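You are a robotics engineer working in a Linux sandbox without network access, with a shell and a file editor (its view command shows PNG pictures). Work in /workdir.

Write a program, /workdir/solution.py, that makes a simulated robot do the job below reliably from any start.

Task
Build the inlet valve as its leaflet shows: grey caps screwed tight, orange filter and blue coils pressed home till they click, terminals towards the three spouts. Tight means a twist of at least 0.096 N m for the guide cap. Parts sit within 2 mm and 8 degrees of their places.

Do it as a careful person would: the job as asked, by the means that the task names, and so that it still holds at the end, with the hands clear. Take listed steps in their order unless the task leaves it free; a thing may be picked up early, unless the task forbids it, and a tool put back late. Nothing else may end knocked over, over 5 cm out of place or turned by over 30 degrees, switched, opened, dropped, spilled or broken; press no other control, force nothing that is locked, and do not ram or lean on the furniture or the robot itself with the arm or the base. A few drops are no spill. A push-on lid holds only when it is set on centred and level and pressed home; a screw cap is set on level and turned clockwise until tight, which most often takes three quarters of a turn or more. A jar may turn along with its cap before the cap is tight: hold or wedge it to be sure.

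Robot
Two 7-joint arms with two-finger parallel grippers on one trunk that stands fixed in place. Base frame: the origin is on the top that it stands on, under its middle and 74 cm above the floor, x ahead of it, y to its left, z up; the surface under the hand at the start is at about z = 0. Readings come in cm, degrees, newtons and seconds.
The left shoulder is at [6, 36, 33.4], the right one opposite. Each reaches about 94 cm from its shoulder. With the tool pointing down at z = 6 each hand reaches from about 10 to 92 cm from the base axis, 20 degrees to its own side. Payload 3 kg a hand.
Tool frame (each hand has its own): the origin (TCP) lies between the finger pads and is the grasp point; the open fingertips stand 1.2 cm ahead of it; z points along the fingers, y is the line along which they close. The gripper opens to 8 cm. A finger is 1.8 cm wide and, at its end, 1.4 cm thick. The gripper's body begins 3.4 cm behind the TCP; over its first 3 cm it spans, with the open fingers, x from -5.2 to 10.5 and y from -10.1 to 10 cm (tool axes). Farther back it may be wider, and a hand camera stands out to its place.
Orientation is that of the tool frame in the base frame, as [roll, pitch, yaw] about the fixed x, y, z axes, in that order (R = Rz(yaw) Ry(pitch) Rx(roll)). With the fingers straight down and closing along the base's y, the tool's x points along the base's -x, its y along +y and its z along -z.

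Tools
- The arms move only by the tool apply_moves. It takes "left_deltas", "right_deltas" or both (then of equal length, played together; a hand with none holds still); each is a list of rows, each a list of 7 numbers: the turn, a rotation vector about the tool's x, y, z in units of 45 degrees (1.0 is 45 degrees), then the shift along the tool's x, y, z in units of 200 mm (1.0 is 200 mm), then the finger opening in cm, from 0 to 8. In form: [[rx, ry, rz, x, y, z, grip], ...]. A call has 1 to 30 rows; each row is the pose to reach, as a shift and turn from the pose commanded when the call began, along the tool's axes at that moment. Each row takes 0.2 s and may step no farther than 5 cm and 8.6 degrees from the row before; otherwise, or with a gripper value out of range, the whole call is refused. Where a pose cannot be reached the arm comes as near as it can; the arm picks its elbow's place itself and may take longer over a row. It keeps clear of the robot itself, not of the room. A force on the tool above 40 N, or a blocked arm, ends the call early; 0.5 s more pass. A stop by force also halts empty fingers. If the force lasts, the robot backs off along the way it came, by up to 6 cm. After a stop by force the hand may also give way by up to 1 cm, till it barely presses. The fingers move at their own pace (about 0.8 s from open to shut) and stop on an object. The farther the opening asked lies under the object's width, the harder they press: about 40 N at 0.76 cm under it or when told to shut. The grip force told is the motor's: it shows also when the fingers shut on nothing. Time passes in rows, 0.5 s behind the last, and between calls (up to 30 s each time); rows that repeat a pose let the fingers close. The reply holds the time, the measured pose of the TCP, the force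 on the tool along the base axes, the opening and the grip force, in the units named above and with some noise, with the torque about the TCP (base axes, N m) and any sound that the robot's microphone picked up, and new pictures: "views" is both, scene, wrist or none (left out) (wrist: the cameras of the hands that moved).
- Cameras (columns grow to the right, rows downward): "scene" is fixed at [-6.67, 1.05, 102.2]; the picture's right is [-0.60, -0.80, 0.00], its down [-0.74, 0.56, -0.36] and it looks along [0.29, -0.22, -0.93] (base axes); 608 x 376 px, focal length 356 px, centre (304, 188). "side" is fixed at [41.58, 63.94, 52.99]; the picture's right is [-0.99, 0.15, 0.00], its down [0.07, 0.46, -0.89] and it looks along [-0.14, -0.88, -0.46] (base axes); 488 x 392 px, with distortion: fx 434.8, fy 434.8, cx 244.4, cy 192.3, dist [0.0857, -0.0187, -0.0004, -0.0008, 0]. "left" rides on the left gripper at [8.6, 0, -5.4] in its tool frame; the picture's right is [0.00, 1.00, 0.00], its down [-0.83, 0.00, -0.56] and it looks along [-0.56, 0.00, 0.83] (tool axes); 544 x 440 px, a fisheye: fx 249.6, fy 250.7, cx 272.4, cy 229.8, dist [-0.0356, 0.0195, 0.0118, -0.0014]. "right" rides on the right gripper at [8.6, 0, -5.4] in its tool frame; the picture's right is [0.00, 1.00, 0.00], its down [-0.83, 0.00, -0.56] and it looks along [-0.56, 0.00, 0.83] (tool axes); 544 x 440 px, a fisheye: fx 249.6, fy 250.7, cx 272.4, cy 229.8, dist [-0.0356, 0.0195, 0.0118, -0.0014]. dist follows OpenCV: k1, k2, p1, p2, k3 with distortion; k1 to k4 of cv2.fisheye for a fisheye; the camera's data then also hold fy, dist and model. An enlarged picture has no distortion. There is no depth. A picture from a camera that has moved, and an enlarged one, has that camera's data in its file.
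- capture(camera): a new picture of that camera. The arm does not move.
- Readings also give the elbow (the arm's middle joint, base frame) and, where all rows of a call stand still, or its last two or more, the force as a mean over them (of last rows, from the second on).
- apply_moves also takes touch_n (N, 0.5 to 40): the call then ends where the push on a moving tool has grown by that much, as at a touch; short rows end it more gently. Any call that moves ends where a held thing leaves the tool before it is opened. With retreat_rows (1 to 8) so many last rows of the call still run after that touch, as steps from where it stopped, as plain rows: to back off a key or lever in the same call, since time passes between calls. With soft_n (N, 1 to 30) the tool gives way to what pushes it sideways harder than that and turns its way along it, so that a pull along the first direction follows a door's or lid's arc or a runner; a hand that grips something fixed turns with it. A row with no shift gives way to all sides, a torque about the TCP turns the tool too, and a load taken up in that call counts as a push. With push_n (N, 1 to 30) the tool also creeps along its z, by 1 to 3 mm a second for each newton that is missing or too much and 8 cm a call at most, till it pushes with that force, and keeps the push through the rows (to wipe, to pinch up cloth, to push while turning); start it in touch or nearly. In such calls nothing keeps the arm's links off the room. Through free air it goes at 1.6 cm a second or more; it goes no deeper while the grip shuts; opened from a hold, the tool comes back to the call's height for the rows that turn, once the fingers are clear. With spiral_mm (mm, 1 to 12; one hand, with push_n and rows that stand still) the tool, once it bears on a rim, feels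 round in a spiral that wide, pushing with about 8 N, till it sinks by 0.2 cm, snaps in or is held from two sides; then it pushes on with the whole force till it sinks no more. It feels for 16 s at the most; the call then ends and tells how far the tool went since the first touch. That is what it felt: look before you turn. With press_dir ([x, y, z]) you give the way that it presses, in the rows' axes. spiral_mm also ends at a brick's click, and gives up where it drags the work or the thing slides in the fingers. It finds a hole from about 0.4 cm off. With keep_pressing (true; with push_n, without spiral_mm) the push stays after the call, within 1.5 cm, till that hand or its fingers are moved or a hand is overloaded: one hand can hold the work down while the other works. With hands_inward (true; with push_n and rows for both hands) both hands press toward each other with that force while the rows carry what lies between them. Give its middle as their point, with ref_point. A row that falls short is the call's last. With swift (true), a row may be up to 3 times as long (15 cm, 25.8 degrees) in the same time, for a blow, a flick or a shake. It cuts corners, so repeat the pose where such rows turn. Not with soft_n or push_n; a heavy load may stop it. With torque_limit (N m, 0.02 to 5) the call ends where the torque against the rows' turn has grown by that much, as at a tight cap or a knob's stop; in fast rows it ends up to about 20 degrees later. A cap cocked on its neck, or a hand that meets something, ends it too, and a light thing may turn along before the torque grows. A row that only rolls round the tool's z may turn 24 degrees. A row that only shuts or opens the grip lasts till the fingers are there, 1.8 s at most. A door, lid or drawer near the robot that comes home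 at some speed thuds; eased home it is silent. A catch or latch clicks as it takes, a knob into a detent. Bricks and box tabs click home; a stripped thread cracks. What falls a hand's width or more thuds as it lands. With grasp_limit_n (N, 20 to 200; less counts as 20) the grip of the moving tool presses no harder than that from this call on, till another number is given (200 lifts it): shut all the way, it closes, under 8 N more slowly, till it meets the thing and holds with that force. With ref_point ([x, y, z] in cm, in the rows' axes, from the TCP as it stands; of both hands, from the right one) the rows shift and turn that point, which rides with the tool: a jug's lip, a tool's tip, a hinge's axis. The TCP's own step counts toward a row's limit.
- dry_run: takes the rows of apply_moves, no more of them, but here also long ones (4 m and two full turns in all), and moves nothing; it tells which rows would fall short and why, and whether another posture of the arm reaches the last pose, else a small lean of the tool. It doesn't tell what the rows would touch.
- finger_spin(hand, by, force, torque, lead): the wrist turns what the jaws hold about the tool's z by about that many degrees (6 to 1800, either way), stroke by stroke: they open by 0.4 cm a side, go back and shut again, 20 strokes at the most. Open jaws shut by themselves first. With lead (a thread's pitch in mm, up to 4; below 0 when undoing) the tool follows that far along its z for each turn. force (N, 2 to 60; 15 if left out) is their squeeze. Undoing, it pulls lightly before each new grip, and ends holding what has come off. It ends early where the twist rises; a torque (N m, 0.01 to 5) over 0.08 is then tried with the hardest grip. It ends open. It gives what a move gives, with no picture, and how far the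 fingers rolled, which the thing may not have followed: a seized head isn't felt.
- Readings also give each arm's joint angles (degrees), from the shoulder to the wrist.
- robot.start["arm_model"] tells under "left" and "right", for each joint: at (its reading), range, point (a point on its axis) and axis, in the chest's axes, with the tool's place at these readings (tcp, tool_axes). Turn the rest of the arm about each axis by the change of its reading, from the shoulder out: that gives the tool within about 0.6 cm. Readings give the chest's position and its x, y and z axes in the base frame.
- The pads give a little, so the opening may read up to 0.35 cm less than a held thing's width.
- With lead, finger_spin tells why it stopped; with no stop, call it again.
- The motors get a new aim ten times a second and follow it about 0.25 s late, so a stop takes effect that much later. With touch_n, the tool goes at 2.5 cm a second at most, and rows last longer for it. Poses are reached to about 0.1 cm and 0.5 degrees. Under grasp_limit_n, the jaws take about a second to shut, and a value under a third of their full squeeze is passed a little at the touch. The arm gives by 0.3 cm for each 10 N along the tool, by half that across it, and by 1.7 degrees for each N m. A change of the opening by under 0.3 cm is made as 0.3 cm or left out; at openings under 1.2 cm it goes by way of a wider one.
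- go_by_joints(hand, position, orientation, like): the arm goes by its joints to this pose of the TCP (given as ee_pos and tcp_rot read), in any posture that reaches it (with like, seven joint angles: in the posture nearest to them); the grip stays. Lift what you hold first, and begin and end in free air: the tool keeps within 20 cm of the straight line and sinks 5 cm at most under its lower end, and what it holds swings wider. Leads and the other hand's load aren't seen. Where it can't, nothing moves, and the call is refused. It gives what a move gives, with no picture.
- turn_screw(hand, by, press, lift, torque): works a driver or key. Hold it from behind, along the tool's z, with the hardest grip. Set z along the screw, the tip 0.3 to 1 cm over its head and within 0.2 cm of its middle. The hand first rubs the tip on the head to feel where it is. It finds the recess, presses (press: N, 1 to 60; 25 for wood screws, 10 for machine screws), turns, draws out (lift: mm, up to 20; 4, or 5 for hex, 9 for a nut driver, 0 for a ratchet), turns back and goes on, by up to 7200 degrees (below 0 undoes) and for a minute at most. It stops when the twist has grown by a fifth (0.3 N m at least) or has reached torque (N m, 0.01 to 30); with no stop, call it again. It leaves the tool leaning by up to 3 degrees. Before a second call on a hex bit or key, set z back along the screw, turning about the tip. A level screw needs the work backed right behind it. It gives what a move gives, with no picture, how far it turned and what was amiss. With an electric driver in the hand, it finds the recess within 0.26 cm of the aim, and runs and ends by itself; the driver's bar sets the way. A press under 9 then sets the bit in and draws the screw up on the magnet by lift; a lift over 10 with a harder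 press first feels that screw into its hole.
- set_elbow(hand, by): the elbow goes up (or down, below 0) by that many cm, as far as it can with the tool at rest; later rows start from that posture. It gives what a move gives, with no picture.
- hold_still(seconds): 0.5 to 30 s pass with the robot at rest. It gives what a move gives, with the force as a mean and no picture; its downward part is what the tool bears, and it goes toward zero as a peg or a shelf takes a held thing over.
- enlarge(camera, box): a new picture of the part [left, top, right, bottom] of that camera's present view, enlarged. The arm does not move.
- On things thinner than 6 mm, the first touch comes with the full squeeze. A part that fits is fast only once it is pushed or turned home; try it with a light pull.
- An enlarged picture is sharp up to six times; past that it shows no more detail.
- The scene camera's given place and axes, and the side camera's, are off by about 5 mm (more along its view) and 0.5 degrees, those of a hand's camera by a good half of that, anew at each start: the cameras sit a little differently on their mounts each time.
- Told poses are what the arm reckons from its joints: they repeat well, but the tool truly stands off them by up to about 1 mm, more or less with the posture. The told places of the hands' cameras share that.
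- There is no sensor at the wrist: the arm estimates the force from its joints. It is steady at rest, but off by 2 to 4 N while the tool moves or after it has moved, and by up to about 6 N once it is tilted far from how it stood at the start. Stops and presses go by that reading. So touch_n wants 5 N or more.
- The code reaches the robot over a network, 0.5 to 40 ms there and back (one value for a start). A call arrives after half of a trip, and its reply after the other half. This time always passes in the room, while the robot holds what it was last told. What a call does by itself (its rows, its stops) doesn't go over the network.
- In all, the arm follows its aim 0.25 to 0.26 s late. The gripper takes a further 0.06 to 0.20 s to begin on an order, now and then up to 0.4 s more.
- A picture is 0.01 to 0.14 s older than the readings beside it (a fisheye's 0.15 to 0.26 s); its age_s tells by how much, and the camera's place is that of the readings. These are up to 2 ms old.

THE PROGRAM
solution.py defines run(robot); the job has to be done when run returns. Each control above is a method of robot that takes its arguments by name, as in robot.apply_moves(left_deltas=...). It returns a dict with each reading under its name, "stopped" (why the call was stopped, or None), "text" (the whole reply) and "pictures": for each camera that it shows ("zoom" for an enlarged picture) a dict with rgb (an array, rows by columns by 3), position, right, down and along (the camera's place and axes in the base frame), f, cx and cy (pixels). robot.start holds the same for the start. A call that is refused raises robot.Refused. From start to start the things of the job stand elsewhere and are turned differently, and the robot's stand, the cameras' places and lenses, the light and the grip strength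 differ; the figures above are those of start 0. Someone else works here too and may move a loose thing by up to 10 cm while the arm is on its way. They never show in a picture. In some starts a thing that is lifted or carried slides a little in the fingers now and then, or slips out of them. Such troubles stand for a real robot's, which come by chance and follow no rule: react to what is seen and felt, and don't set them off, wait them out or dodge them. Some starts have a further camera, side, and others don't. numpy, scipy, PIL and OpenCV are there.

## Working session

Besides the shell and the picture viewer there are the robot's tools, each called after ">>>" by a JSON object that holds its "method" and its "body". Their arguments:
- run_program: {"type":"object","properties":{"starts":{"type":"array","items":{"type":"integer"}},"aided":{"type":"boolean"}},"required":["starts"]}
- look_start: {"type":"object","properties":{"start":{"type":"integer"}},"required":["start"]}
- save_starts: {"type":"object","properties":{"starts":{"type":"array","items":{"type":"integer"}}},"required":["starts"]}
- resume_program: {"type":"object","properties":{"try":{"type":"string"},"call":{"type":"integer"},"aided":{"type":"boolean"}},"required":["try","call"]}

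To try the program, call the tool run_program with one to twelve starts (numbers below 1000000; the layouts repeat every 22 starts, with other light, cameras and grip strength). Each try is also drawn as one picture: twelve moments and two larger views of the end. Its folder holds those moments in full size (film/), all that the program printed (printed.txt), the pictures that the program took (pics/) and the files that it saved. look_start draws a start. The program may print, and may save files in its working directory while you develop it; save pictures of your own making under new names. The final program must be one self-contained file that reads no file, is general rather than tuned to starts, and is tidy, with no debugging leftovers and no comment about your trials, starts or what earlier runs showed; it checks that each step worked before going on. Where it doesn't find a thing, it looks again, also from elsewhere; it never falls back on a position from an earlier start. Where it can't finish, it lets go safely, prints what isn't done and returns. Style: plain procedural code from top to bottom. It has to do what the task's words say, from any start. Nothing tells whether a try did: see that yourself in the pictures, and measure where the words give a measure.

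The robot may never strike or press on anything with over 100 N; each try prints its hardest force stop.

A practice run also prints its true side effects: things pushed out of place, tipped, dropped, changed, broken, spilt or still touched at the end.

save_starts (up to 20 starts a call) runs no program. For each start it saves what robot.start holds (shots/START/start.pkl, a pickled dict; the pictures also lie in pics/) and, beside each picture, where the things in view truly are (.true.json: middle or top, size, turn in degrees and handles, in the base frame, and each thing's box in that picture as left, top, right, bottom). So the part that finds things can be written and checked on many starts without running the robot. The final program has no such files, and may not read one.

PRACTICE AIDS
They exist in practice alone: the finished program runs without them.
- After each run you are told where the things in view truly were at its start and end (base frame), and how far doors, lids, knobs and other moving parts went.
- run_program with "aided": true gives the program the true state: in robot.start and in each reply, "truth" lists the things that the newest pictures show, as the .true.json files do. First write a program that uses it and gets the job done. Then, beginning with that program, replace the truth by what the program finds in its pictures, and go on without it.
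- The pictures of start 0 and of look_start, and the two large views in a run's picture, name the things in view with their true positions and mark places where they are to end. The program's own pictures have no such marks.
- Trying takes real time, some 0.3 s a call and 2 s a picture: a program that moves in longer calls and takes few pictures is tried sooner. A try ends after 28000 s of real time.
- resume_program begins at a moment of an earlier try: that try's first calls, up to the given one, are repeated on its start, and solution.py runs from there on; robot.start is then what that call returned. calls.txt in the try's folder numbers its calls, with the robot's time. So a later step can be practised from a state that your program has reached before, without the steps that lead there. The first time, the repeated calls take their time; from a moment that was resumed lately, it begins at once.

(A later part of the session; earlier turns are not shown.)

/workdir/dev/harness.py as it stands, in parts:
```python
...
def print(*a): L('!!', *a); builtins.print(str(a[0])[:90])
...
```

>>> {"method": "run_program", "body": {"starts": [87,90,99,108,110,115,117,123,135,148,160,171]}}

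```text
start 87: the program ran to its end; ended at 1527 s after 897 calls; force stops 0; side effects: none; picture: runs/047_start87/film.png
truly, at the start (base frame, cm): valve diaphragm middle [39.6, 13.0, 0.7], turned -30.0 degrees; valve plunger middle [20.3, 4.0, 1.9], turned 90.0 degrees; valve diaphragm middle [20.9, -3.4, 0.7], turned -137.0 degrees; valve plunger middle [24.5, 4.0, 1.9], turned 90.0 degrees; valve diaphragm middle [12.5, -16.1, 0.7], turned -17.0 degrees; valve plunger middle [28.7, 4.0, 1.9], turned 90.0 degrees; guide cap middle [39.0, -9.1, 1.3], turned 79.0 degrees; valve coil middle [26.1, -33.5, 1.4], turned 5.0 degrees; guide cap middle [21.0, -41.6, 1.3], turned -112.0 degrees; valve coil middle [29.2, -40.8, 1.4], turned 144.0 degrees; guide cap middle [39.5, -18.5, 1.3], turned -103.0 degrees; valve coil middle [20.3, -34.4, 1.4], turned 103.0 degrees; inlet filter middle [39.7, -27.2, 1.4], turned -109.0 degrees; valve leaflet middle [54.6, -22.2, 13.3], turned -89.0 degrees
truly, at the end (base frame, cm): valve diaphragm middle [26.0, -18.5, 3.8], turned -87.0 degrees; valve plunger middle [26.0, -23.7, 5.2], turned 75.0 degrees; valve diaphragm middle [26.0, -13.3, 3.8], turned -138.0 degrees; valve plunger middle [26.0, -13.3, 5.2], turned 119.0 degrees; valve diaphragm middle [26.0, -23.7, 3.8], turned 61.0 degrees; valve plunger middle [26.0, -18.4, 5.2], turned 90.0 degrees; guide cap middle [26.0, -13.3, 5.3], turned -107.0 degrees; valve coil middle [25.3, -23.7, 6.1], turned -92.0 degrees; guide cap middle [26.0, -18.5, 5.3], turned 33.0 degrees; valve coil middle [25.3, -18.5, 6.1], turned -89.0 degrees; guide cap middle [26.0, -23.7, 5.3], turned -68.0 degrees; valve coil middle [25.3, -13.3, 6.1], turned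 -90.0 degrees; inlet filter middle [31.6, -18.5, 4.5], turned -90.0 degrees
a cap is not where it was thought to be
the coil has left the fingers
The valve is built.

start 90: the program ran to its end; ended at 1551 s after 867 calls; force stops 0; side effects: none; picture: runs/047_start90/film.png
truly, at the start (base frame, cm): valve diaphragm middle [42.5, -7.0, 0.7], turned -13.0 degrees; valve plunger middle [25.3, -1.0, 1.9], turned 90.0 degrees; valve diaphragm middle [46.6, 3.0, 0.7], turned 71.0 degrees; valve plunger middle [29.5, -1.0, 1.9], turned 90.0 degrees; valve diaphragm middle [20.2, -10.2, 0.7], turned 145.0 degrees; valve plunger middle [33.7, -1.0, 1.9], turned 90.0 degrees; guide cap middle [36.8, -47.5, 1.3], turned -3.0 degrees; valve coil middle [21.9, -35.0, 1.4], turned -127.0 degrees; guide cap middle [12.4, -49.4, 1.3], turned -149.0 degrees; valve coil middle [32.7, -41.0, 1.4], turned 22.0 degrees; guide cap middle [15.7, -18.4, 1.3], turned 118.0 degrees; valve coil middle [45.3, -32.9, 1.4], turned 91.0 degrees; inlet filter middle [46.3, -16.4, 1.4], turned 97.0 degrees; valve leaflet middle [61.4, -25.5, 13.3], turned -92.0 degrees; blue plug middle [32.4, 11.8, 3.1], turned 90.0 degrees
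truly, at the end (base frame, cm): valve diaphragm middle [31.0, -18.3, 3.8], turned -16.0 degrees; valve plunger middle [31.1, -18.3, 5.2], turned 89.0 degrees; valve diaphragm middle [31.0, -28.7, 3.8], turned 70.0 degrees; valve plunger middle [31.1, -28.7, 5.2], turned 165.0 degrees; valve diaphragm middle [31.0, -23.5, 3.8], turned 151.0 degrees; valve plunger middle [31.1, -23.5, 5.2], turned 17.0 degrees; guide cap middle [31.0, -28.7, 5.3], turned -14.0 degrees; valve coil middle [30.3, -28.7, 6.1], turned -90.0 degrees; guide cap middle [31.0, -18.3, 5.3], turned -48.0 degrees; valve coil middle [30.3, -18.3, 6.1], turned -90.0 degrees; guide cap middle [31.0, -23.5, 5.3], turned -133.0 degrees; valve coil middle [30.3, -23.5, 6.1], turned -90.0 degrees; inlet filter middle [36.6, -23.5, 4.5], turned 89.0 degrees
the fingers are held up over the diaphragm
a cap is not where it was thought to be
the left hand was stopped in row 4 (left hand): the held thing left the tool; the commanded pose is now the measured one
The valve is built.

start 99: the program ran to its end; ended at 1429 s after 853 calls; force stops 0; side effects: none; picture: runs/047_start99/film.png
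truly, at the start (base frame, cm): valve diaphragm middle [39.6, -4.9, 0.7], turned 25.0 degrees; valve plunger middle [25.3, -1.0, 1.9], turned 90.0 degrees; valve diaphragm middle [23.5, -39.1, 0.7], turned 75.0 degrees; valve plunger middle [29.5, -1.0, 1.9], turned 90.0 degrees; valve diaphragm middle [18.8, -7.2, 0.7], turned -125.0 degrees; valve plunger middle [33.7, -1.0, 1.9], turned 90.0 degrees; guide cap middle [28.4, -49.0, 1.3], turned 163.0 degrees; valve coil middle [17.8, -33.9, 1.4], turned 120.0 degrees; guide cap middle [43.9, -19.8, 1.3], turned -99.0 degrees; valve coil middle [18.5, -25.7, 1.4], turned -133.0 degrees; guide cap middle [53.0, -45.5, 1.3], turned 153.0 degrees; valve coil middle [42.4, -40.8, 1.4], turned 119.0 degrees; inlet filter middle [46.9, -27.0, 1.4], turned -120.0 degrees; valve leaflet middle [60.4, -17.7, 13.3], turned -91.0 degrees; blue plug middle [32.4, 11.8, 3.1], turned 90.0 degrees; brown plug middle [28.6, 11.8, 3.1], turned 90.0 degrees
truly, at the end (base frame, cm): valve diaphragm middle [31.0, -23.5, 3.8], turned -66.0 degrees; valve plunger middle [31.0, -18.3, 5.2], turned 90.0 degrees; valve diaphragm middle [31.0, -28.7, 3.8], turned -133.0 degrees; valve plunger middle [31.0, -28.7, 5.2], turned 165.0 degrees; valve diaphragm middle [31.0, -18.3, 3.8], turned -117.0 degrees; valve plunger middle [31.0, -23.5, 5.2], turned 0.0 degrees; guide cap middle [31.0, -18.3, 5.3], turned -39.0 degrees; valve coil middle [30.3, -23.5, 6.1], turned -91.0 degrees; guide cap middle [31.0, -23.5, 5.3], turned -26.0 degrees; valve coil middle [30.3, -28.7, 6.1], turned -90.0 degrees; guide cap middle [31.0, -28.7, 5.3], turned -1.0 degrees; valve coil middle [30.3, -18.3, 6.1], turned -90.0 degrees; inlet filter middle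 [36.6, -23.5, 4.5], turned 90.0 degrees
The valve is built.

start 108: the program ran to its end; ended at 1452 s after 840 calls; force stops 0; side effects: none; picture: runs/047_start108/film.png
truly, at the start (base frame, cm): valve diaphragm middle [15.6, 5.8, 0.7], turned 71.0 degrees; valve plunger middle [25.3, -1.0, 1.9], turned 90.0 degrees; valve diaphragm middle [33.2, -6.5, 0.7], turned -19.0 degrees; valve plunger middle [29.5, -1.0, 1.9], turned 90.0 degrees; valve diaphragm middle [21.9, -17.6, 0.7], turned -137.0 degrees; valve plunger middle [33.7, -1.0, 1.9], turned 90.0 degrees; guide cap middle [42.6, -25.3, 1.3], turned -10.0 degrees; valve coil middle [42.0, -43.6, 1.4], turned -77.0 degrees; guide cap middle [34.9, -54.6, 1.3], turned 50.0 degrees; valve coil middle [16.0, -24.7, 1.4], turned 67.0 degrees; guide cap middle [19.2, -47.7, 1.3], turned 93.0 degrees; valve coil middle [28.1, -42.6, 1.4], turned -59.0 degrees; inlet filter middle [43.9, -5.4, 1.4], turned 60.0 degrees; valve leaflet middle [59.2, -32.6, 13.3], turned -97.0 degrees; blue plug middle [32.4, 11.8, 3.1], turned 90.0 degrees; brown plug middle [28.6, 11.8, 3.1], turned 90.0 degrees
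truly, at the end (base frame, cm): valve diaphragm middle [31.0, -28.7, 3.8], turned -101.0 degrees; valve diaphragm middle [31.0, -23.5, 3.8], turned -19.0 degrees; valve diaphragm middle [31.0, -18.3, 3.8], turned -65.0 degrees; guide cap middle [31.0, -18.3, 5.3], turned -76.0 degrees; valve coil middle [30.3, -18.3, 6.1], turned -90.0 degrees; guide cap middle [31.0, -28.7, 5.3], turned 30.0 degrees; valve coil middle [30.3, -28.7, 6.1], turned -90.0 degrees; guide cap middle [31.0, -23.5, 5.3], turned -62.0 degrees; valve coil middle [30.3, -23.5, 6.1], turned -90.0 degrees; inlet filter middle [36.6, -23.5, 4.5], turned 90.0 degrees
the fingers did not close on the diaphragm
a diaphragm is not where it was thought to be
the left hand was stopped in row 1 (left hand): the held thing left the tool; the commanded pose is now the measured one
The valve is built.

start 110: the program ran to its end; ended at 1377 s after 825 calls; force stops 0; side effects: none; picture: runs/047_start110/film.png
truly, at the start (base frame, cm): valve diaphragm middle [20.8, 10.5, 0.7], turned 129.0 degrees; valve plunger middle [20.3, 4.0, 1.9], turned 90.0 degrees; valve diaphragm middle [14.2, -17.5, 0.7], turned -150.0 degrees; valve plunger middle [24.5, 4.0, 1.9], turned 90.0 degrees; valve diaphragm middle [21.3, -3.0, 0.7], turned -49.0 degrees; valve plunger middle [28.7, 4.0, 1.9], turned 90.0 degrees; guide cap middle [36.0, -17.1, 1.3], turned 77.0 degrees; valve coil middle [38.2, -33.8, 1.4], turned -114.0 degrees; guide cap middle [29.8, -36.8, 1.3], turned -108.0 degrees; valve coil middle [12.4, -25.2, 1.4], turned -136.0 degrees; guide cap middle [36.9, -27.0, 1.3], turned 175.0 degrees; valve coil middle [27.7, -47.3, 1.4], turned -175.0 degrees; inlet filter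 middle [31.6, 13.0, 1.4], turned -97.0 degrees; valve leaflet middle [56.2, -19.1, 13.3], turned -85.0 degrees; blue plug middle [27.4, 16.8, 3.1], turned 90.0 degrees; brown plug middle [23.6, 16.8, 3.1], turned 90.0 degrees
truly, at the end (base frame, cm): valve diaphragm middle [26.0, -23.7, 3.8], turned -169.0 degrees; valve diaphragm middle [26.0, -13.3, 3.8], turned -83.0 degrees; valve diaphragm middle [26.0, -18.5, 3.8], turned -48.0 degrees; guide cap middle [26.0, -23.7, 5.3], turned -15.0 degrees; valve coil middle [25.3, -18.5, 6.1], turned -90.0 degrees; guide cap middle [26.0, -13.3, 5.3], turned -23.0 degrees; valve coil middle [25.3, -23.7, 6.1], turned -90.0 degrees; guide cap middle [26.0, -18.5, 5.3], turned 69.0 degrees; valve coil middle [25.3, -13.3, 6.1], turned -90.0 degrees; inlet filter middle [31.6, -18.5, 4.5], turned 90.0 degrees
The valve is built.

start 115: the program ran to its end; ended at 1881 s after 1119 calls; force stops 0; side effects: none; picture: runs/047_start115/film.png
truly, at the start (base frame, cm): valve diaphragm middle [10.8, -19.8, 0.7], turned 148.0 degrees; valve plunger middle [25.3, -11.0, 1.9], turned 90.0 degrees; valve diaphragm middle [36.1, -17.5, 0.7], turned -95.0 degrees; valve plunger middle [29.5, -11.0, 1.9], turned 90.0 degrees; valve diaphragm middle [20.4, -20.7, 0.7], turned -141.0 degrees; valve plunger middle [33.7, -11.0, 1.9], turned 90.0 degrees; guide cap middle [28.3, -46.9, 1.3], turned -53.0 degrees; valve coil middle [18.0, -38.8, 1.4], turned 129.0 degrees; guide cap middle [45.7, -57.1, 1.3], turned 22.0 degrees; valve coil middle [20.8, -62.9, 1.4], turned -69.0 degrees; guide cap middle [30.4, -52.1, 1.3], turned 19.0 degrees; valve coil middle [56.5, -61.0, 1.4], turned 82.0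 degrees; inlet filter middle [36.3, -52.4, 1.4], turned 92.0 degrees; valve leaflet middle [57.8, -29.6, 13.3], turned -84.0 degrees; blue plug middle [32.4, 1.8, 3.1], turned 90.0 degrees; brown plug middle [28.6, 1.8, 3.1], turned 90.0 degrees
truly, at the end (base frame, cm): valve plunger middle [31.0, -38.7, 5.2], turned -63.0 degrees; valve diaphragm middle [31.0, -33.5, 3.8], turned 46.0 degrees; valve plunger middle [31.0, -28.3, 5.2], turned 58.0 degrees; valve diaphragm middle [31.0, -28.3, 3.8], turned -67.0 degrees; valve plunger middle [31.0, -33.5, 5.2], turned 151.0 degrees; guide cap middle [31.0, -38.7, 5.3], turned -65.0 degrees; valve coil middle [30.3, -33.5, 6.1], turned -90.0 degrees; guide cap middle [31.0, -28.3, 5.3], turned -103.0 degrees; valve coil middle [30.3, -28.3, 6.1], turned -90.0 degrees; guide cap middle [31.0, -33.5, 5.3], turned -108.0 degrees; valve coil middle [30.3, -38.7, 6.1], turned -90.0 degrees; inlet filter middle [36.6, -33.5, 4.5], turned 90.0 degrees
the diaphragm does not go in
the right arm was stopped (right hand): the held thing left the tool; the commanded pose is now the measured one
there is no way to take a diaphragm
the right arm was stopped (right hand): the held thing left the tool; the commanded pose is now the measured one
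the right hand was stopped in row 4 (right hand): the held thing left the tool; the commanded pose is now the measured one
The valve is built.

start 117: the program ran to its end; ended at 1554 s after 897 calls; force stops 1, the hardest at 40 N; side effects: none; picture: runs/047_start117/film.png
truly, at the start (base frame, cm): valve diaphragm middle [45.8, -38.7, 0.7], turned 65.0 degrees; valve plunger middle [25.3, -21.0, 1.9], turned 90.0 degrees; valve diaphragm middle [41.0, -26.0, 0.7], turned -144.0 degrees; valve plunger middle [29.5, -21.0, 1.9], turned 90.0 degrees; valve diaphragm middle [46.6, -28.4, 0.7], turned 2.0 degrees; valve plunger middle [33.7, -21.0, 1.9], turned 90.0 degrees; guide cap middle [44.4, -50.1, 1.3], turned 19.0 degrees; valve coil middle [23.6, -48.0, 1.4], turned 114.0 degrees; guide cap middle [16.3, -55.6, 1.3], turned -156.0 degrees; valve coil middle [25.2, -59.6, 1.4], turned -31.0 degrees; guide cap middle [34.2, -62.4, 1.3], turned 8.0 degrees; valve coil middle [17.1, -45.3, 1.4], turned -87.0 degrees; inlet filter middle [11.5, -21.1, 1.4], turned 40.0 degrees; valve leaflet middle [60.3, -42.2, 13.3], turned -87.0 degrees; blue plug middle [32.4, -8.2, 3.1], turned 90.0 degrees; brown plug middle [28.6, -8.2, 3.1], turned 90.0 degrees
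truly, at the end (base frame, cm): valve diaphragm middle [31.0, -38.2, 3.8], turned 0.0 degrees; valve plunger middle [31.0, -48.7, 5.2], turned 146.0 degrees; valve diaphragm middle [31.0, -43.5, 3.8], turned 112.0 degrees; valve plunger middle [31.0, -38.2, 5.2], turned 52.0 degrees; valve diaphragm middle [31.0, -48.7, 3.8], turned -63.0 degrees; valve plunger middle [31.0, -43.5, 5.2], turned 81.0 degrees; guide cap middle [31.0, -48.7, 5.3], turned -15.0 degrees; valve coil middle [30.3, -38.3, 6.1], turned -90.0 degrees; guide cap middle [31.0, -38.3, 5.3], turned -98.0 degrees; valve coil middle [30.3, -43.5, 6.1], turned -90.0 degrees; guide cap middle [31.0, -43.5, 5.3], turned 133.0 degrees; valve coil middle [30.3, -48.7, 6.1], turned -90.0 degrees; inlet filter middle [36.6, -43.5, 4.5], turned -90.0 degrees
the diaphragm has left the fingers
the right hand was stopped in row 2 (right hand): the held thing left the tool; the commanded pose is now the measured one
The valve is built.

start 123: the program ran to its end; ended at 1355 s after 790 calls; force stops 0; side effects: none; picture: runs/047_start123/film.png
truly, at the start (base frame, cm): valve diaphragm middle [22.0, -32.1, 0.7], turned -48.0 degrees; valve plunger middle [25.3, -1.0, 1.9], turned 90.0 degrees; valve diaphragm middle [15.5, -16.0, 0.7], turned -54.0 degrees; valve plunger middle [29.5, -1.0, 1.9], turned 90.0 degrees; valve diaphragm middle [28.4, 6.9, 0.7], turned -179.0 degrees; valve plunger middle [33.7, -1.0, 1.9], turned 90.0 degrees; guide cap middle [8.5, -24.2, 1.3], turned -102.0 degrees; valve coil middle [18.2, -51.3, 1.4], turned -11.0 degrees; guide cap middle [17.4, -41.6, 1.3], turned 77.0 degrees; valve coil middle [45.6, -35.9, 1.4], turned -170.0 degrees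; guide cap middle [39.8, -47.2, 1.3], turned 45.0 degrees; valve coil middle [25.3, -40.0, 1.4], turned 108.0 degrees; inlet filter middle [20.9, -23.9, 1.4], turned -141.0 degrees; valve leaflet middle [61.0, -27.7, 13.3], turned -90.0 degrees; blue plug middle [32.4, 11.8, 3.1], turned 90.0 degrees; brown plug middle [28.6, 11.8, 3.1], turned 90.0 degrees
truly, at the end (base frame, cm): valve diaphragm middle [31.0, -28.7, 3.8], turned 54.0 degrees; valve plunger middle [31.0, -18.3, 5.2], turned 95.0 degrees; valve diaphragm middle [31.0, -23.5, 3.8], turned 52.0 degrees; valve plunger middle [31.1, -28.7, 5.2], turned 165.0 degrees; valve diaphragm middle [31.0, -18.3, 3.8], turned -171.0 degrees; valve plunger middle [31.0, -23.5, 5.2], turned 0.0 degrees; guide cap middle [31.0, -28.7, 5.3], turned 17.0 degrees; valve coil middle [30.3, -23.5, 6.1], turned -90.0 degrees; guide cap middle [31.0, -18.3, 5.3], turned -101.0 degrees; valve coil middle [30.3, -28.7, 6.1], turned -90.0 degrees; guide cap middle [31.0, -23.5, 5.3], turned -143.0 degrees; valve coil middle [30.3, -18.3, 6.1], turned -89.0 degrees; inlet filter middle [36.6, -23.5, 4.5], turned -90.0 degrees
The valve is built.

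start 135: the program ran to its end; ended at 1788 s after 1065 calls; force stops 0; side effects: none; picture: runs/047_start135/film.png
truly, at the start (base frame, cm): valve diaphragm middle [15.9, -17.7, 0.7], turned -49.0 degrees; valve plunger middle [25.3, -11.0, 1.9], turned 90.0 degrees; valve diaphragm middle [41.3, -10.4, 0.7], turned -78.0 degrees; valve plunger middle [29.5, -11.0, 1.9], turned 90.0 degrees; valve diaphragm middle [18.7, -32.9, 0.7], turned -55.0 degrees; valve plunger middle [33.7, -11.0, 1.9], turned 90.0 degrees; guide cap middle [47.4, -61.7, 1.3], turned 16.0 degrees; valve coil middle [44.5, -38.7, 1.4], turned 76.0 degrees; guide cap middle [43.4, -27.8, 1.3], turned 124.0 degrees; valve coil middle [25.7, -57.2, 1.4], turned -63.0 degrees; guide cap middle [17.5, -42.9, 1.3], turned -83.0 degrees; valve coil middle [44.0, -52.2, 1.4], turned -7.0 degrees; inlet filter middle [41.3, -16.5, 1.4], turned 71.0 degrees; valve leaflet middle [61.2, -32.4, 13.3], turned -95.0 degrees; blue plug middle [32.4, 1.8, 3.1], turned 90.0 degrees; brown plug middle [28.6, 1.8, 3.1], turned 90.0 degrees
truly, at the end (base frame, cm): valve diaphragm middle [31.0, -38.7, 3.8], turned -76.0 degrees; valve plunger middle [31.0, -38.7, 5.2], turned -90.0 degrees; valve diaphragm middle [31.0, -28.3, 3.8], turned 172.0 degrees; valve plunger middle [31.0, -28.3, 5.2], turned 25.0 degrees; valve diaphragm middle [31.0, -33.5, 3.8], turned -83.0 degrees; valve plunger middle [31.0, -33.5, 5.2], turned -76.0 degrees; guide cap middle [31.0, -33.5, 5.3], turned 104.0 degrees; valve coil middle [30.3, -33.5, 6.1], turned -90.0 degrees; guide cap middle [31.0, -38.7, 5.3], turned 155.0 degrees; valve coil middle [30.3, -28.3, 6.1], turned -90.0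 degrees; guide cap middle [31.0, -28.3, 5.3], turned -36.0 degrees; valve coil middle [30.3, -38.7, 6.1], turned -90.0 degrees; inlet filter middle [36.6, -33.5, 4.5], turned -90.0 degrees
the plunger does not go in
the plunger does not go in
the right hand was stopped in row 3 (right hand): the force on the tool changed by as much as was asked; the commanded pose now lies on the row's line, as far along as the tool got
the right hand was stopped in row 3 (right hand): the force on the tool changed by as much as was asked; the commanded pose now lies on the row's line, as far along as the tool got
the right hand was stopped in row 3 (right hand): the force on the tool changed by as much as was asked; the commanded pose now lies on the row's line, as far along as the tool got
the right hand was stopped in row 3 (right hand): the force on the tool changed by as much as was asked; the commanded pose now lies on the row's line, as far along as the tool got
a cap is not where it was thought to be
The valve is built.

start 148: the program ran to its end; ended at 1450 s after 854 calls; force stops 0; side effects: none; picture: runs/047_start148/film.png
truly, at the start (base frame, cm): valve diaphragm middle [31.6, -26.8, 0.7], turned -140.0 degrees; valve plunger middle [25.3, -21.0, 1.9], turned 90.0 degrees; valve diaphragm middle [43.0, -42.8, 0.7], turned -175.0 degrees; valve plunger middle [29.5, -21.0, 1.9], turned 90.0 degrees; valve diaphragm middle [39.4, -29.3, 0.7], turned 29.0 degrees; valve plunger middle [33.7, -21.0, 1.9], turned 90.0 degrees; guide cap middle [43.7, -69.0, 1.3], turned -136.0 degrees; valve coil middle [31.0, -66.9, 1.4], turned 21.0 degrees; guide cap middle [44.6, -49.9, 1.3], turned -28.0 degrees; valve coil middle [15.7, -51.7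, 1.4], turned -133.0 degrees; guide cap middle [18.5, -37.8, 1.3], turned 62.0 degrees; valve coil middle [35.3, -59.7, 1.4], turned -146.0 degrees; inlet filter middle [44.1, -21.8, 1.4], turned -124.0 degrees; valve leaflet middle [60.0, -37.8, 13.3], turned -94.0 degrees; blue plug middle [32.4, -8.2, 3.1], turned 90.0 degrees; brown plug middle [28.6, -8.2, 3.1], turned 90.0 degrees
truly, at the end (base frame, cm): valve diaphragm middle [31.0, -48.7, 3.8], turned 161.0 degrees; valve plunger middle [31.1, -48.7, 5.2], turned 105.0 degrees; valve diaphragm middle [31.0, -43.5, 3.8], turned 88.0 degrees; valve plunger middle [31.1, -38.3, 5.2], turned -60.0 degrees; valve diaphragm middle [31.0, -38.3, 3.8], turned 0.0 degrees; valve plunger middle [31.0, -43.5, 5.2], turned 25.0 degrees; guide cap middle [31.0, -38.3, 5.3], turned 60.0 degrees; valve coil middle [30.3, -43.5, 6.1], turned -90.0 degrees; guide cap middle [31.0, -48.7, 5.3], turned -162.0 degrees; valve coil middle [30.3, -48.7, 6.1], turned -91.0 degrees; guide cap middle [31.0, -43.5, 5.3], turned -95.0 degrees; valve coil middle [30.3, -38.3, 6.1], turned -90.0 degrees; inlet filter middle [36.6, -43.5, 4.5], turned -90.0 degrees
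The valve is built.

start 160: the program ran to its end; ended at 1348 s after 793 calls; force stops 0; side effects: none; picture: runs/047_start160/film.png
truly, at the start (base frame, cm): valve diaphragm middle [22.5, -39.1, 0.7], turned 104.0 degrees; valve plunger middle [25.3, -16.0, 1.9], turned 90.0 degrees; valve diaphragm middle [41.6, -49.4, 0.7], turned -18.0 degrees; valve plunger middle [29.5, -16.0, 1.9], turned 90.0 degrees; valve diaphragm middle [12.7, -19.0, 0.7], turned -123.0 degrees; valve plunger middle [33.7, -16.0, 1.9], turned 90.0 degrees; guide cap middle [41.7, -55.1, 1.3], turned 5.0 degrees; valve coil middle [30.3, -53.5, 1.4], turned -101.0 degrees; guide cap middle [43.6, -30.9, 1.3], turned -154.0 degrees; valve coil middle [7.2, -62.7, 1.4], turned 115.0 degrees; guide cap middle [47.1, -41.9, 1.3], turned -158.0 degrees; valve coil middle [27.4, -67.1, 1.4], turned -177.0 degrees; inlet filter middle [41.1, -16.6, 1.4], turned -51.0 degrees; valve leaflet middle [62.5, -40.8, 13.3], turned -89.0 degrees; blue plug middle [32.4, -3.2, 3.1], turned 90.0 degrees; brown plug middle [28.6, -3.2, 3.1], turned 90.0 degrees
truly, at the end (base frame, cm): valve diaphragm middle [31.0, -43.7, 3.8], turned 144.0 degrees; valve plunger middle [31.1, -43.7, 5.2], turned 15.0 degrees; valve diaphragm middle [31.0, -38.5, 3.8], turned 151.0 degrees; valve plunger middle [31.1, -33.3, 5.2], turned -29.0 degrees; valve diaphragm middle [31.1, -33.3, 3.8], turned -92.0 degrees; valve plunger middle [31.0, -38.5, 5.2], turned -44.0 degrees; guide cap middle [31.0, -43.7, 5.3], turned -110.0 degrees; valve coil middle [30.3, -33.3, 6.1], turned -91.0 degrees; guide cap middle [31.0, -33.3, 5.3], turned -92.0 degrees; valve coil middle [30.3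, -43.7, 6.1], turned -90.0 degrees; guide cap middle [31.0, -38.5, 5.3], turned -94.0 degrees; valve coil middle [30.3, -38.5, 6.1], turned -91.0 degrees; inlet filter middle [36.6, -38.5, 4.5], turned 90.0 degrees
the fingers did not close on the coil
a coil is not where it was thought to be
The valve is built.

start 171: the program ran to its end; ended at 1324 s after 784 calls; force stops 0; side effects: none; picture: runs/047_start171/film.png
truly, at the start (base frame, cm): valve diaphragm middle [39.2, -12.9, 0.7], turned 43.0 degrees; valve plunger middle [20.3, 4.0, 1.9], turned 90.0 degrees; valve diaphragm middle [33.8, 9.5, 0.7], turned -94.0 degrees; valve plunger middle [24.5, 4.0, 1.9], turned 90.0 degrees; valve diaphragm middle [17.9, -33.9, 0.7], turned -82.0 degrees; valve plunger middle [28.7, 4.0, 1.9], turned 90.0 degrees; guide cap middle [18.4, -10.1, 1.3], turned -47.0 degrees; valve coil middle [24.3, -37.5, 1.4], turned -46.0 degrees; guide cap middle [36.8, -45.7, 1.3], turned 104.0 degrees; valve coil middle [46.5, -42.4, 1.4], turned -134.0 degrees; guide cap middle [32.5, -37.6, 1.3], turned -60.0 degrees; valve coil middle [5.6, -15.2, 1.4], turned 171.0 degrees; inlet filter middle [25.4, -1.3, 1.4], turned -110.0 degrees; valve leaflet middle [55.2, -14.2, 13.3], turned -88.0 degrees
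truly, at the end (base frame, cm): valve diaphragm middle [26.0, -13.3, 3.8], turned 42.0 degrees; valve plunger middle [26.0, -23.7, 5.2], turned 45.0 degrees; valve diaphragm middle [26.0, -23.7, 3.8], turned 172.0 degrees; valve plunger middle [26.0, -13.3, 5.2], turned 0.0 degrees; valve diaphragm middle [26.0, -18.5, 3.8], turned 94.0 degrees; valve plunger middle [26.0, -18.5, 5.2], turned 165.0 degrees; guide cap middle [26.0, -23.7, 5.3], turned -3.0 degrees; valve coil middle [25.3, -18.5, 6.1], turned -90.0 degrees; guide cap middle [26.0, -18.5, 5.3], turned 161.0 degrees; valve coil middle [25.3, -23.7, 6.1], turned -90.0 degrees; guide cap middle [26.0, -13.3, 5.3], turned -96.0 degrees; valve coil middle [25.3, -13.3, 6.1], turned -90.0 degrees; inlet filter middle [31.6, -18.5, 4.5], turned -90.0 degrees
The valve is built.
```

```bash
cd /workdir; cmp solution.py /tmp/final_candidate.py && echo same; ls runs | tail -15; ls runs/047_start108; ls runs/047_start108/pics | wc -l; cat runs/047_start108/printed.txt | head -50
```

```text
same
044_start79
045_start64
046_start58
047_start108
047_start110
047_start115
047_start117
047_start123
047_start135
047_start148
047_start160
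047_start171
047_start87
047_start90
047_start99
calls.txt
film
film.png
pics
printed.txt
solution.py
262
the fingers did not close on the diaphragm
a diaphragm is not where it was thought to be
the left hand was stopped in row 1 (left hand): the held thing left the tool; the commanded pose is now the measured one
The valve is built.
```

```bash
cd /workdir; cat runs/047_start108/calls.txt | cut -c1-140 | head -400
```

```text
1 1.0 s apply_moves
2 2.3 s apply_moves
3 3.6 s go_by_joints
4 5.5 s go_by_joints
5 7.3 s go_by_joints
6 9.0 s go_by_joints
7 10.0 s hold_still
8 10.0 s capture
9 10.3 s enlarge
10 10.4 s enlarge
11 12.7 s go_by_joints
12 13.7 s hold_still
13 13.7 s capture
14 14.1 s enlarge
15 14.2 s enlarge
16 15.6 s go_by_joints
17 16.6 s hold_still
18 16.7 s capture
19 17.1 s enlarge
20 17.1 s enlarge
21 18.2 s go_by_joints
22 19.3 s hold_still
23 19.3 s capture
24 19.6 s enlarge
25 19.6 s enlarge
26 41.5 s go_by_joints
27 42.5 s hold_still
28 42.5 s capture
29 44.9 s go_by_joints
30 45.9 s hold_still
31 45.9 s capture
32 48.2 s go_by_joints
33 49.3 s hold_still
34 49.3 s capture
35 53.5 s go_by_joints
36 55.7 s go_by_joints
37 56.7 s hold_still
38 56.7 s capture
39 61.0 s go_by_joints
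40 62.0 s hold_still
41 62.0 s enlarge
42 68.3 s go_by_joints
43 69.3 s hold_still
44 69.3 s enlarge
45 72.9 s go_by_joints
46 73.9 s hold_still
47 73.9 s enlarge
48 75.8 s go_by_joints
49 76.9 s apply_moves
50 78.0 s hold_still
51 78.0 s enlarge
52 82.8 s go_by_joints
53 84.8 s go_by_joints
54 85.8 s go_by_joints
55 86.7 s go_by_joints
56 87.6 s go_by_joints
57 88.5 s go_by_joints
58 89.5 s go_by_joints
59 90.4 s go_by_joints
60 91.4 s go_by_joints
61 93.1 s go_by_joints
62 95.8 s go_by_joints
63 97.7 s go_by_joints
64 98.8 s hold_still
65 98.8 s enlarge
66 102.3 s go_by_joints
67 103.3 s hold_still
68 103.3 s enlarge
69 106.8 s go_by_joints
70 107.9 s hold_still
71 107.9 s enlarge
72 109.0 s go_by_joints
73 110.1 s apply_moves
74 111.2 s hold_still
75 111.2 s enlarge
76 142.1 s apply_moves
77 145.4 s go_by_joints
78 148.5 s go_by_joints
79 151.5 s go_by_joints
80 152.6 s hold_still
81 152.6 s enlarge
82 153.6 s apply_moves
83 156.6 s apply_moves
84 158.1 s apply_moves
85 159.4 s apply_moves
86 161.1 s apply_moves
87 162.4 s apply_moves
88 163.7 s apply_moves
89 164.7 s hold_still
90 164.7 s enlarge
91 181.0 s go_by_joints
92 182.2 s go_by_joints
93 183.4 s go_by_joints
94 185.1 s go_by_joints
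95 186.6 s go_by_joints
96 190.2 s apply_moves
97 191.7 s apply_moves
98 192.7 s hold_still
99 192.8 s enlarge
100 197.1 s apply_moves
101 198.3 s apply_moves
102 199.4 s apply_moves
103 200.3 s apply_moves
104 201.7 s apply_moves
105 202.8 s apply_moves
106 205.5 s apply_moves
107 207.1 s go_by_joints
108 208.2 s go_by_joints
109 209.1 s go_by_joints
110 209.9 s go_by_joints
111 210.8 s go_by_joints
112 213.2 s go_by_joints
113 215.2 s go_by_joints
114 216.2 s hold_still
115 216.3 s enlarge
116 218.3 s apply_moves
117 219.0 s apply_moves
118 222.8 s apply_moves
119 224.3 s apply_moves
120 225.6 s apply_moves
121 226.5 s apply_moves
122 227.9 s apply_moves
123 229.0 s apply_moves
124 230.0 s hold_still
125 230.0 s enlarge
126 232.4 s go_by_joints
127 233.4 s hold_still
128 233.4 s enlarge
129 234.7 s apply_moves
130 237.4 s apply_moves
131 238.4 s hold_still
132 238.5 s enlarge
133 239.6 s apply_moves
134 243.9 s apply_moves
135 246.0 s apply_moves
136 246.9 s apply_moves
137 248.2 s apply_moves
138 249.7 s apply_moves
139 251.0 s apply_moves
140 252.0 s hold_still
141 252.0 s enlarge
142 254.9 s apply_moves
143 256.7 s go_by_joints
144 257.7 s hold_still
145 257.8 s enlarge
146 258.8 s apply_moves
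147 262.9 s apply_moves
148 264.5 s apply_moves
149 265.6 s apply_moves
150 268.0 s apply_moves
151 269.3 s apply_moves
152 270.7 s apply_moves
153 271.7 s hold_still
154 271.7 s enlarge
155 274.0 s go_by_joints
156 275.0 s hold_still
157 275.0 s enlarge
158 276.3 s apply_moves
159 279.7 s apply_moves
160 280.7 s hold_still
161 280.7 s enlarge
162 282.1 s apply_moves
163 284.8 s apply_moves
164 286.1 s apply_moves
165 287.4 s apply_moves
166 288.6 s apply_moves
167 289.6 s hold_still
168 289.6 s enlarge
169 292.4 s apply_moves
170 293.9 s go_by_joints
171 295.2 s apply_moves
172 296.3 s hold_still
173 296.3 s enlarge
174 297.2 s apply_moves
175 301.4 s apply_moves
176 302.9 s apply_moves
177 304.2 s apply_moves
178 306.0 s apply_moves
179 307.1 s apply_moves
180 308.6 s hold_still
181 313.1 s apply_moves
182 315.2 s apply_moves
183 317.4 s go_by_joints
184 318.6 s apply_moves
185 319.6 s hold_still
186 319.6 s enlarge
187 321.2 s hold_still
188 322.2 s apply_moves
189 323.6 s go_by_joints
190 325.1 s go_by_joints
191 327.1 s go_by_joints
192 328.1 s hold_still
193 328.1 s enlarge
194 328.3 s enlarge
195 331.0 s apply_moves
196 333.0 s go_by_joints
197 334.9 s go_by_joints
198 336.7 s go_by_joints
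199 337.7 s hold_still
200 337.7 s enlarge
201 339.1 s apply_moves
202 340.1 s hold_still
203 340.1 s enlarge
204 349.7 s apply_moves
205 350.6 s go_by_joints
206 351.6 s hold_still
207 351.6 s enlarge
208 353.1 s apply_moves
209 357.2 s apply_moves
210 358.7 s apply_moves
211 360.0 s apply_moves
212 361.7 s apply_moves
213 363.0 s apply_moves
214 364.4 s apply_moves
215 365.4 s hold_still
216 365.4 s enlarge
217 368.0 s go_by_joints
218 369.0 s hold_still
219 369.0 s enlarge
220 370.3 s apply_moves
221 373.7 s apply_moves
222 374.8 s hold_still
223 374.8 s enlarge
224 376.2 s apply_moves
225 379.2 s apply_moves
226 380.1 s apply_moves
227 381.5 s apply_moves
228 382.6 s apply_moves
229 383.6 s hold_still
230 383.6 s enlarge
231 385.6 s apply_moves
232 387.5 s go_by_joints
233 388.6 s go_by_joints
234 389.5 s go_by_joints
235 390.6 s go_by_joints
236 391.5 s go_by_joints
237 393.8 s go_by_joints
238 394.8 s hold_still
239 394.9 s enlarge
240 396.0 s apply_moves
241 398.2 s apply_moves
242 399.7 s apply_moves
243 401.0 s apply_moves
244 402.8 s apply_moves
245 404.1 s apply_moves
246 405.0 s apply_moves
247 406.0 s hold_still
248 406.0 s enlarge
249 409.5 s go_by_joints
250 413.1 s go_by_joints
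251 414.1 s hold_still
252 414.1 s enlarge
253 415.4 s apply_moves
254 418.8 s apply_moves
255 419.9 s hold_still
256 419.9 s enlarge
257 421.2 s apply_moves
258 423.7 s apply_moves
259 430.4 s apply_moves
260 438.1 s apply_moves
261 439.0 s apply_moves
262 440.3 s apply_moves
263 441.4 s apply_moves
264 442.5 s hold_still
265 442.5 s enlarge
266 445.0 s apply_moves
267 446.9 s go_by_joints
268 449.1 s go_by_joints
269 450.1 s hold_still
270 450.2 s enlarge
271 451.4 s apply_moves
272 455.2 s apply_moves
273 456.7 s apply_moves
274 458.0 s apply_moves
275 459.2 s apply_moves
276 460.5 s apply_moves
277 461.8 s apply_moves
278 462.8 s hold_still
279 462.9 s enlarge
280 465.0 s go_by_joints
281 466.0 s hold_still
282 466.0 s enlarge
283 466.3 s enlarge
284 467.6 s apply_moves
285 470.4 s apply_moves
286 471.4 s hold_still
287 471.4 s enlarge
288 472.7 s apply_moves
289 476.2 s apply_moves
290 477.6 s apply_moves
291 478.9 s apply_moves
292 480.0 s apply_moves
293 481.1 s hold_still
294 481.1 s enlarge
295 483.3 s apply_moves
296 485.9 s go_by_joints
297 487.0 s hold_still
298 487.0 s enlarge
299 488.2 s apply_moves
300 491.9 s apply_moves
301 493.4 s apply_moves
302 494.9 s apply_moves
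303 496.1 s apply_moves
304 497.4 s apply_moves
305 498.7 s apply_moves
306 499.7 s hold_still
307 499.8 s enlarge
308 502.2 s go_by_joints
309 503.2 s hold_still
310 503.2 s enlarge
311 503.5 s enlarge
312 504.8 s apply_moves
313 507.6 s apply_moves
314 508.6 s hold_still
315 508.6 s enlarge
316 509.8 s apply_moves
317 513.2 s apply_moves
318 514.1 s apply_moves
319 515.4 s apply_moves
320 516.5 s apply_moves
321 517.5 s hold_still
322 517.6 s enlarge
323 519.9 s apply_moves
324 521.7 s go_by_joints
325 522.6 s go_by_joints
326 523.7 s go_by_joints
327 524.9 s go_by_joints
328 525.8 s go_by_joints
329 527.7 s go_by_joints
330 529.0 s go_by_joints
331 530.3 s go_by_joints
332 531.4 s hold_still
333 531.4 s enlarge
334 532.7 s apply_moves
335 533.5 s apply_moves
336 537.2 s apply_moves
337 538.7 s apply_moves
338 540.0 s apply_moves
339 541.1 s apply_moves
340 542.5 s apply_moves
341 543.8 s apply_moves
342 544.8 s hold_still
343 544.8 s enlarge
344 548.4 s go_by_joints
345 549.4 s hold_still
346 549.4 s enlarge
347 549.6 s enlarge
348 551.0 s apply_moves
349 553.8 s apply_moves
350 554.8 s hold_still
351 554.8 s enlarge
352 556.0 s apply_moves
353 559.5 s apply_moves
354 561.3 s apply_moves
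355 562.6 s apply_moves
356 563.8 s apply_moves
357 564.8 s hold_still
358 564.8 s enlarge
359 567.4 s apply_moves
360 571.4 s go_by_joints
361 574.4 s go_by_joints
362 575.4 s hold_still
363 575.5 s enlarge
364 577.0 s apply_moves
365 581.4 s apply_moves
366 582.9 s apply_moves
367 584.2 s apply_moves
368 585.2 s apply_moves
369 586.5 s apply_moves
370 587.8 s apply_moves
371 588.8 s hold_still
372 588.8 s enlarge
373 594.5 s go_by_joints
374 597.4 s go_by_joints
375 600.4 s apply_moves
376 602.1 s apply_moves
377 603.1 s hold_still
378 603.2 s enlarge
379 607.5 s apply_moves
380 608.4 s apply_moves
381 609.5 s apply_moves
382 610.4 s apply_moves
383 611.8 s apply_moves
384 612.9 s apply_moves
385 614.4 s apply_moves
386 617.9 s go_by_joints
387 618.9 s hold_still
388 619.0 s enlarge
389 620.0 s apply_moves
390 623.4 s apply_moves
391 624.9 s apply_moves
392 626.2 s apply_moves
393 627.1 s apply_moves
394 628.5 s apply_moves
395 629.6 s apply_moves
396 630.6 s hold_still
397 630.6 s enlarge
398 634.5 s go_by_joints
399 635.5 s go_by_joints
400 636.5 s hold_still
```

```bash
cd /workdir; ls runs/047_start108/pics | grep png | tr '\n' ' '; echo; grep -n finger_spin runs/047_start108/calls.txt runs/047_start110/calls.txt runs/047_start115/calls.txt | cut -c1-120; ls runs/047_start108/film
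```

```text
000_left.png 000_right.png 000_scene.png 000_side.png 009_right.png 010_zoom.png 011_zoom.png 015_right.png 016_zoom.png 017_zoom.png 020_right.png 021_zoom.png 022_zoom.png 026_right.png 027_zoom.png 028_zoom.png 032_right.png 035_right.png 039_right.png 044_left.png 048_zoom.png 052_zoom.png 056_zoom.png 060_zoom.png 077_zoom.png 081_zoom.png 085_zoom.png 089_zoom.png 097_zoom.png 107_zoom.png 120_zoom.png 138_zoom.png 149_zoom.png 152_zoom.png 156_zoom.png 166_zoom.png 171_zoom.png 181_zoom.png 184_zoom.png 188_zoom.png 196_zoom.png 201_zoom.png 216_zoom.png 223_zoom.png 224_zoom.png 231_zoom.png 234_zoom.png 238_zoom.png 248_zoom.png 251_zoom.png 256_zoom.png 263_zoom.png 273_zoom.png 282_zoom.png 286_zoom.png 291_zoom.png 301_zoom.png 306_zoom.png 316_zoom.png 319_zoom.png 320_zoom.png 324_zoom.png 331_zoom.png 336_zoom.png 345_zoom.png 348_zoom.png 349_zoom.png 353_zoom.png 361_zoom.png 372_zoom.png 383_zoom.png 386_zoom.png 387_zoom.png 391_zoom.png 398_zoom.png 404_zoom.png 413_zoom.png 420_zoom.png 430_zoom.png 439_zoom.png 444_zoom.png 445_zoom.png 449_zoom.png 481_zoom.png 491_zoom.png 497_zoom.png 508_zoom.png 518_zoom.png 526_zoom.png 538_zoom.png 547_zoom.png 550_zoom.png 551_zoom.png 555_zoom.png 594_zoom.png 604_zoom.png 613_zoom.png 629_zoom.png 638_zoom.png 642_zoom.png 643_zoom.png 647_zoom.png 677_zoom.png 687_zoom.png 693_zoom.png 704_zoom.png 713_zoom.png 716_zoom.png 720_zoom.png 729_zoom.png 739_zoom.png 749_zoom.png 755_zoom.png 770_zoom.png 780_zoom.png 783_zoom.png 787_zoom.png 796_zoom.png 802_zoom.png 822_zoom.png 823_zoom.png 830_zoom.png 833_zoom.png 839_zoom.png 850_zoom.png 855_zoom.png 865_zoom.png 875_zoom.png 879_zoom.png 883_zoom.png 892_zoom.png 
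runs/047_start108/calls.txt:410:410 656.0 s finger_spin
runs/047_start108/calls.txt:413:413 667.2 s finger_spin
runs/047_start108/calls.txt:416:416 678.2 s finger_spin
runs/047_start108/calls.txt:419:419 689.3 s finger_spin
runs/047_start108/calls.txt:422:422 700.4 s finger_spin
runs/047_start108/calls.txt:425:425 711.2 s finger_spin
runs/047_start108/calls.txt:428:428 728.1 s finger_spin
runs/047_start108/calls.txt:511:511 862.1 s finger_spin
runs/047_start108/calls.txt:514:514 872.9 s finger_spin
runs/047_start108/calls.txt:517:517 883.7 s finger_spin
runs/047_start108/calls.txt:520:520 894.7 s finger_spin
runs/047_start108/calls.txt:523:523 905.5 s finger_spin
runs/047_start108/calls.txt:526:526 924.0 s finger_spin
runs/047_start108/calls.txt:599:599 1033.5 s finger_spin
runs/047_start108/calls.txt:602:602 1044.5 s finger_spin
runs/047_start108/calls.txt:605:605 1055.6 s finger_spin
runs/047_start108/calls.txt:608:608 1066.6 s finger_spin
runs/047_start108/calls.txt:611:611 1077.7 s finger_spin
runs/047_start108/calls.txt:614:614 1096.5 s finger_spin
runs/047_start110/calls.txt:399:399 621.9 s finger_spin
runs/047_start110/calls.txt:409:409 642.0 s finger_spin
runs/047_start110/calls.txt:419:419 662.2 s finger_spin
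runs/047_start110/calls.txt:429:429 682.0 s finger_spin
runs/047_start110/calls.txt:439:439 701.6 s finger_spin
runs/047_start110/calls.txt:449:449 729.3 s finger_spin
runs/047_start110/calls.txt:512:512 826.8 s finger_spin
runs/047_start110/calls.txt:515:515 837.6 s finger_spin
runs/047_start110/calls.txt:518:518 848.6 s finger_spin
runs/047_start110/calls.txt:521:521 859.4 s finger_spin
runs/047_start110/calls.txt:524:524 870.5 s finger_spin
runs/047_start110/calls.txt:527:527 881.8 s finger_spin
runs/047_start110/calls.txt:530:530 898.9 s finger_spin
runs/047_start110/calls.txt:611:611 1020.9 s finger_spin
runs/047_start110/calls.txt:614:614 1031.7 s finger_spin
runs/047_start110/calls.txt:617:617 1042.8 s finger_spin
runs/047_start110/calls.txt:620:620 1054.0 s finger_spin
runs/047_start110/calls.txt:623:623 1065.0 s finger_spin
runs/047_start110/calls.txt:626:626 1083.6 s finger_spin
runs/047_start115/calls.txt:567:567 929.2 s finger_spin
runs/047_start115/calls.txt:570:570 940.2 s finger_spin
runs/047_start115/calls.txt:573:573 951.3 s finger_spin
runs/047_start115/calls.txt:576:576 962.1 s finger_spin
runs/047_start115/calls.txt:579:579 972.9 s finger_spin
runs/047_start115/calls.txt:582:582 983.7 s finger_spin
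runs/047_start115/calls.txt:585:585 999.2 s finger_spin
runs/047_start115/calls.txt:694:694 1173.8 s finger_spin
runs/047_start115/calls.txt:697:697 1184.9 s finger_spin
runs/047_start115/calls.txt:700:700 1196.0 s finger_spin
runs/047_start115/calls.txt:703:703 1206.8 s finger_spin
runs/047_start115/calls.txt:706:706 1217.7 s finger_spin
runs/047_start115/calls.txt:709:709 1235.9 s finger_spin
runs/047_start115/calls.txt:795:795 1389.3 s finger_spin
runs/047_start115/calls.txt:798:798 1400.1 s finger_spin
runs/047_start115/calls.txt:801:801 1411.2 s finger_spin
runs/047_start115/calls.txt:804:804 1422.3 s finger_spin
runs/047_start115/calls.txt:807:807 1433.2 s finger_spin
runs/047_start115/calls.txt:810:810 1451.3 s finger_spin
00_0s.png
01_54s.png
02_96s.png
03_181s.png
04_257s.png
05_353s.png
06_487s.png
07_668s.png
08_924s.png
09_1081s.png
10_1268s.png
11_1452s.png
```

```bash
cd /workdir; cat > /tmp/sheet.py <<'EOF'
import sys, glob, os
from PIL import Image, ImageDraw
run, lo, hi, out = sys.argv[1], int(sys.argv[2]), int(sys.argv[3]), sys.argv[4]
fs = [f for f in sorted(glob.glob(f'runs/{run}/pics/*.png')) if lo <= int(os.path.basename(f).split('_')[0]) <= hi]
W, H, C = 320, 260, 6
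R = (len(fs)+C-1)//C
im = Image.new('RGB', (W*C, H*R))
d = ImageDraw.Draw(im)
for i, f in enumerate(fs):
    p = Image.open(f).convert('RGB'); p.thumbnail((W-4, H-4))
    im.paste(p, ((i % C)*W, (i//C)*H))
    d.text(((i % C)*W+3, (i//C)*H+3), os.path.basename(f), fill=(255, 0, 0))
im.save(out); print(len(fs))
EOF
python3 /tmp/sheet.py 047_start108 300 450 /tmp/s108.png; python3 /tmp/sheet.py 047_start110 290 445 /tmp/s110.png; python3 /tmp/sheet.py 047_start115 230 620 /tmp/s115.png
```

```text
27
25
54
```

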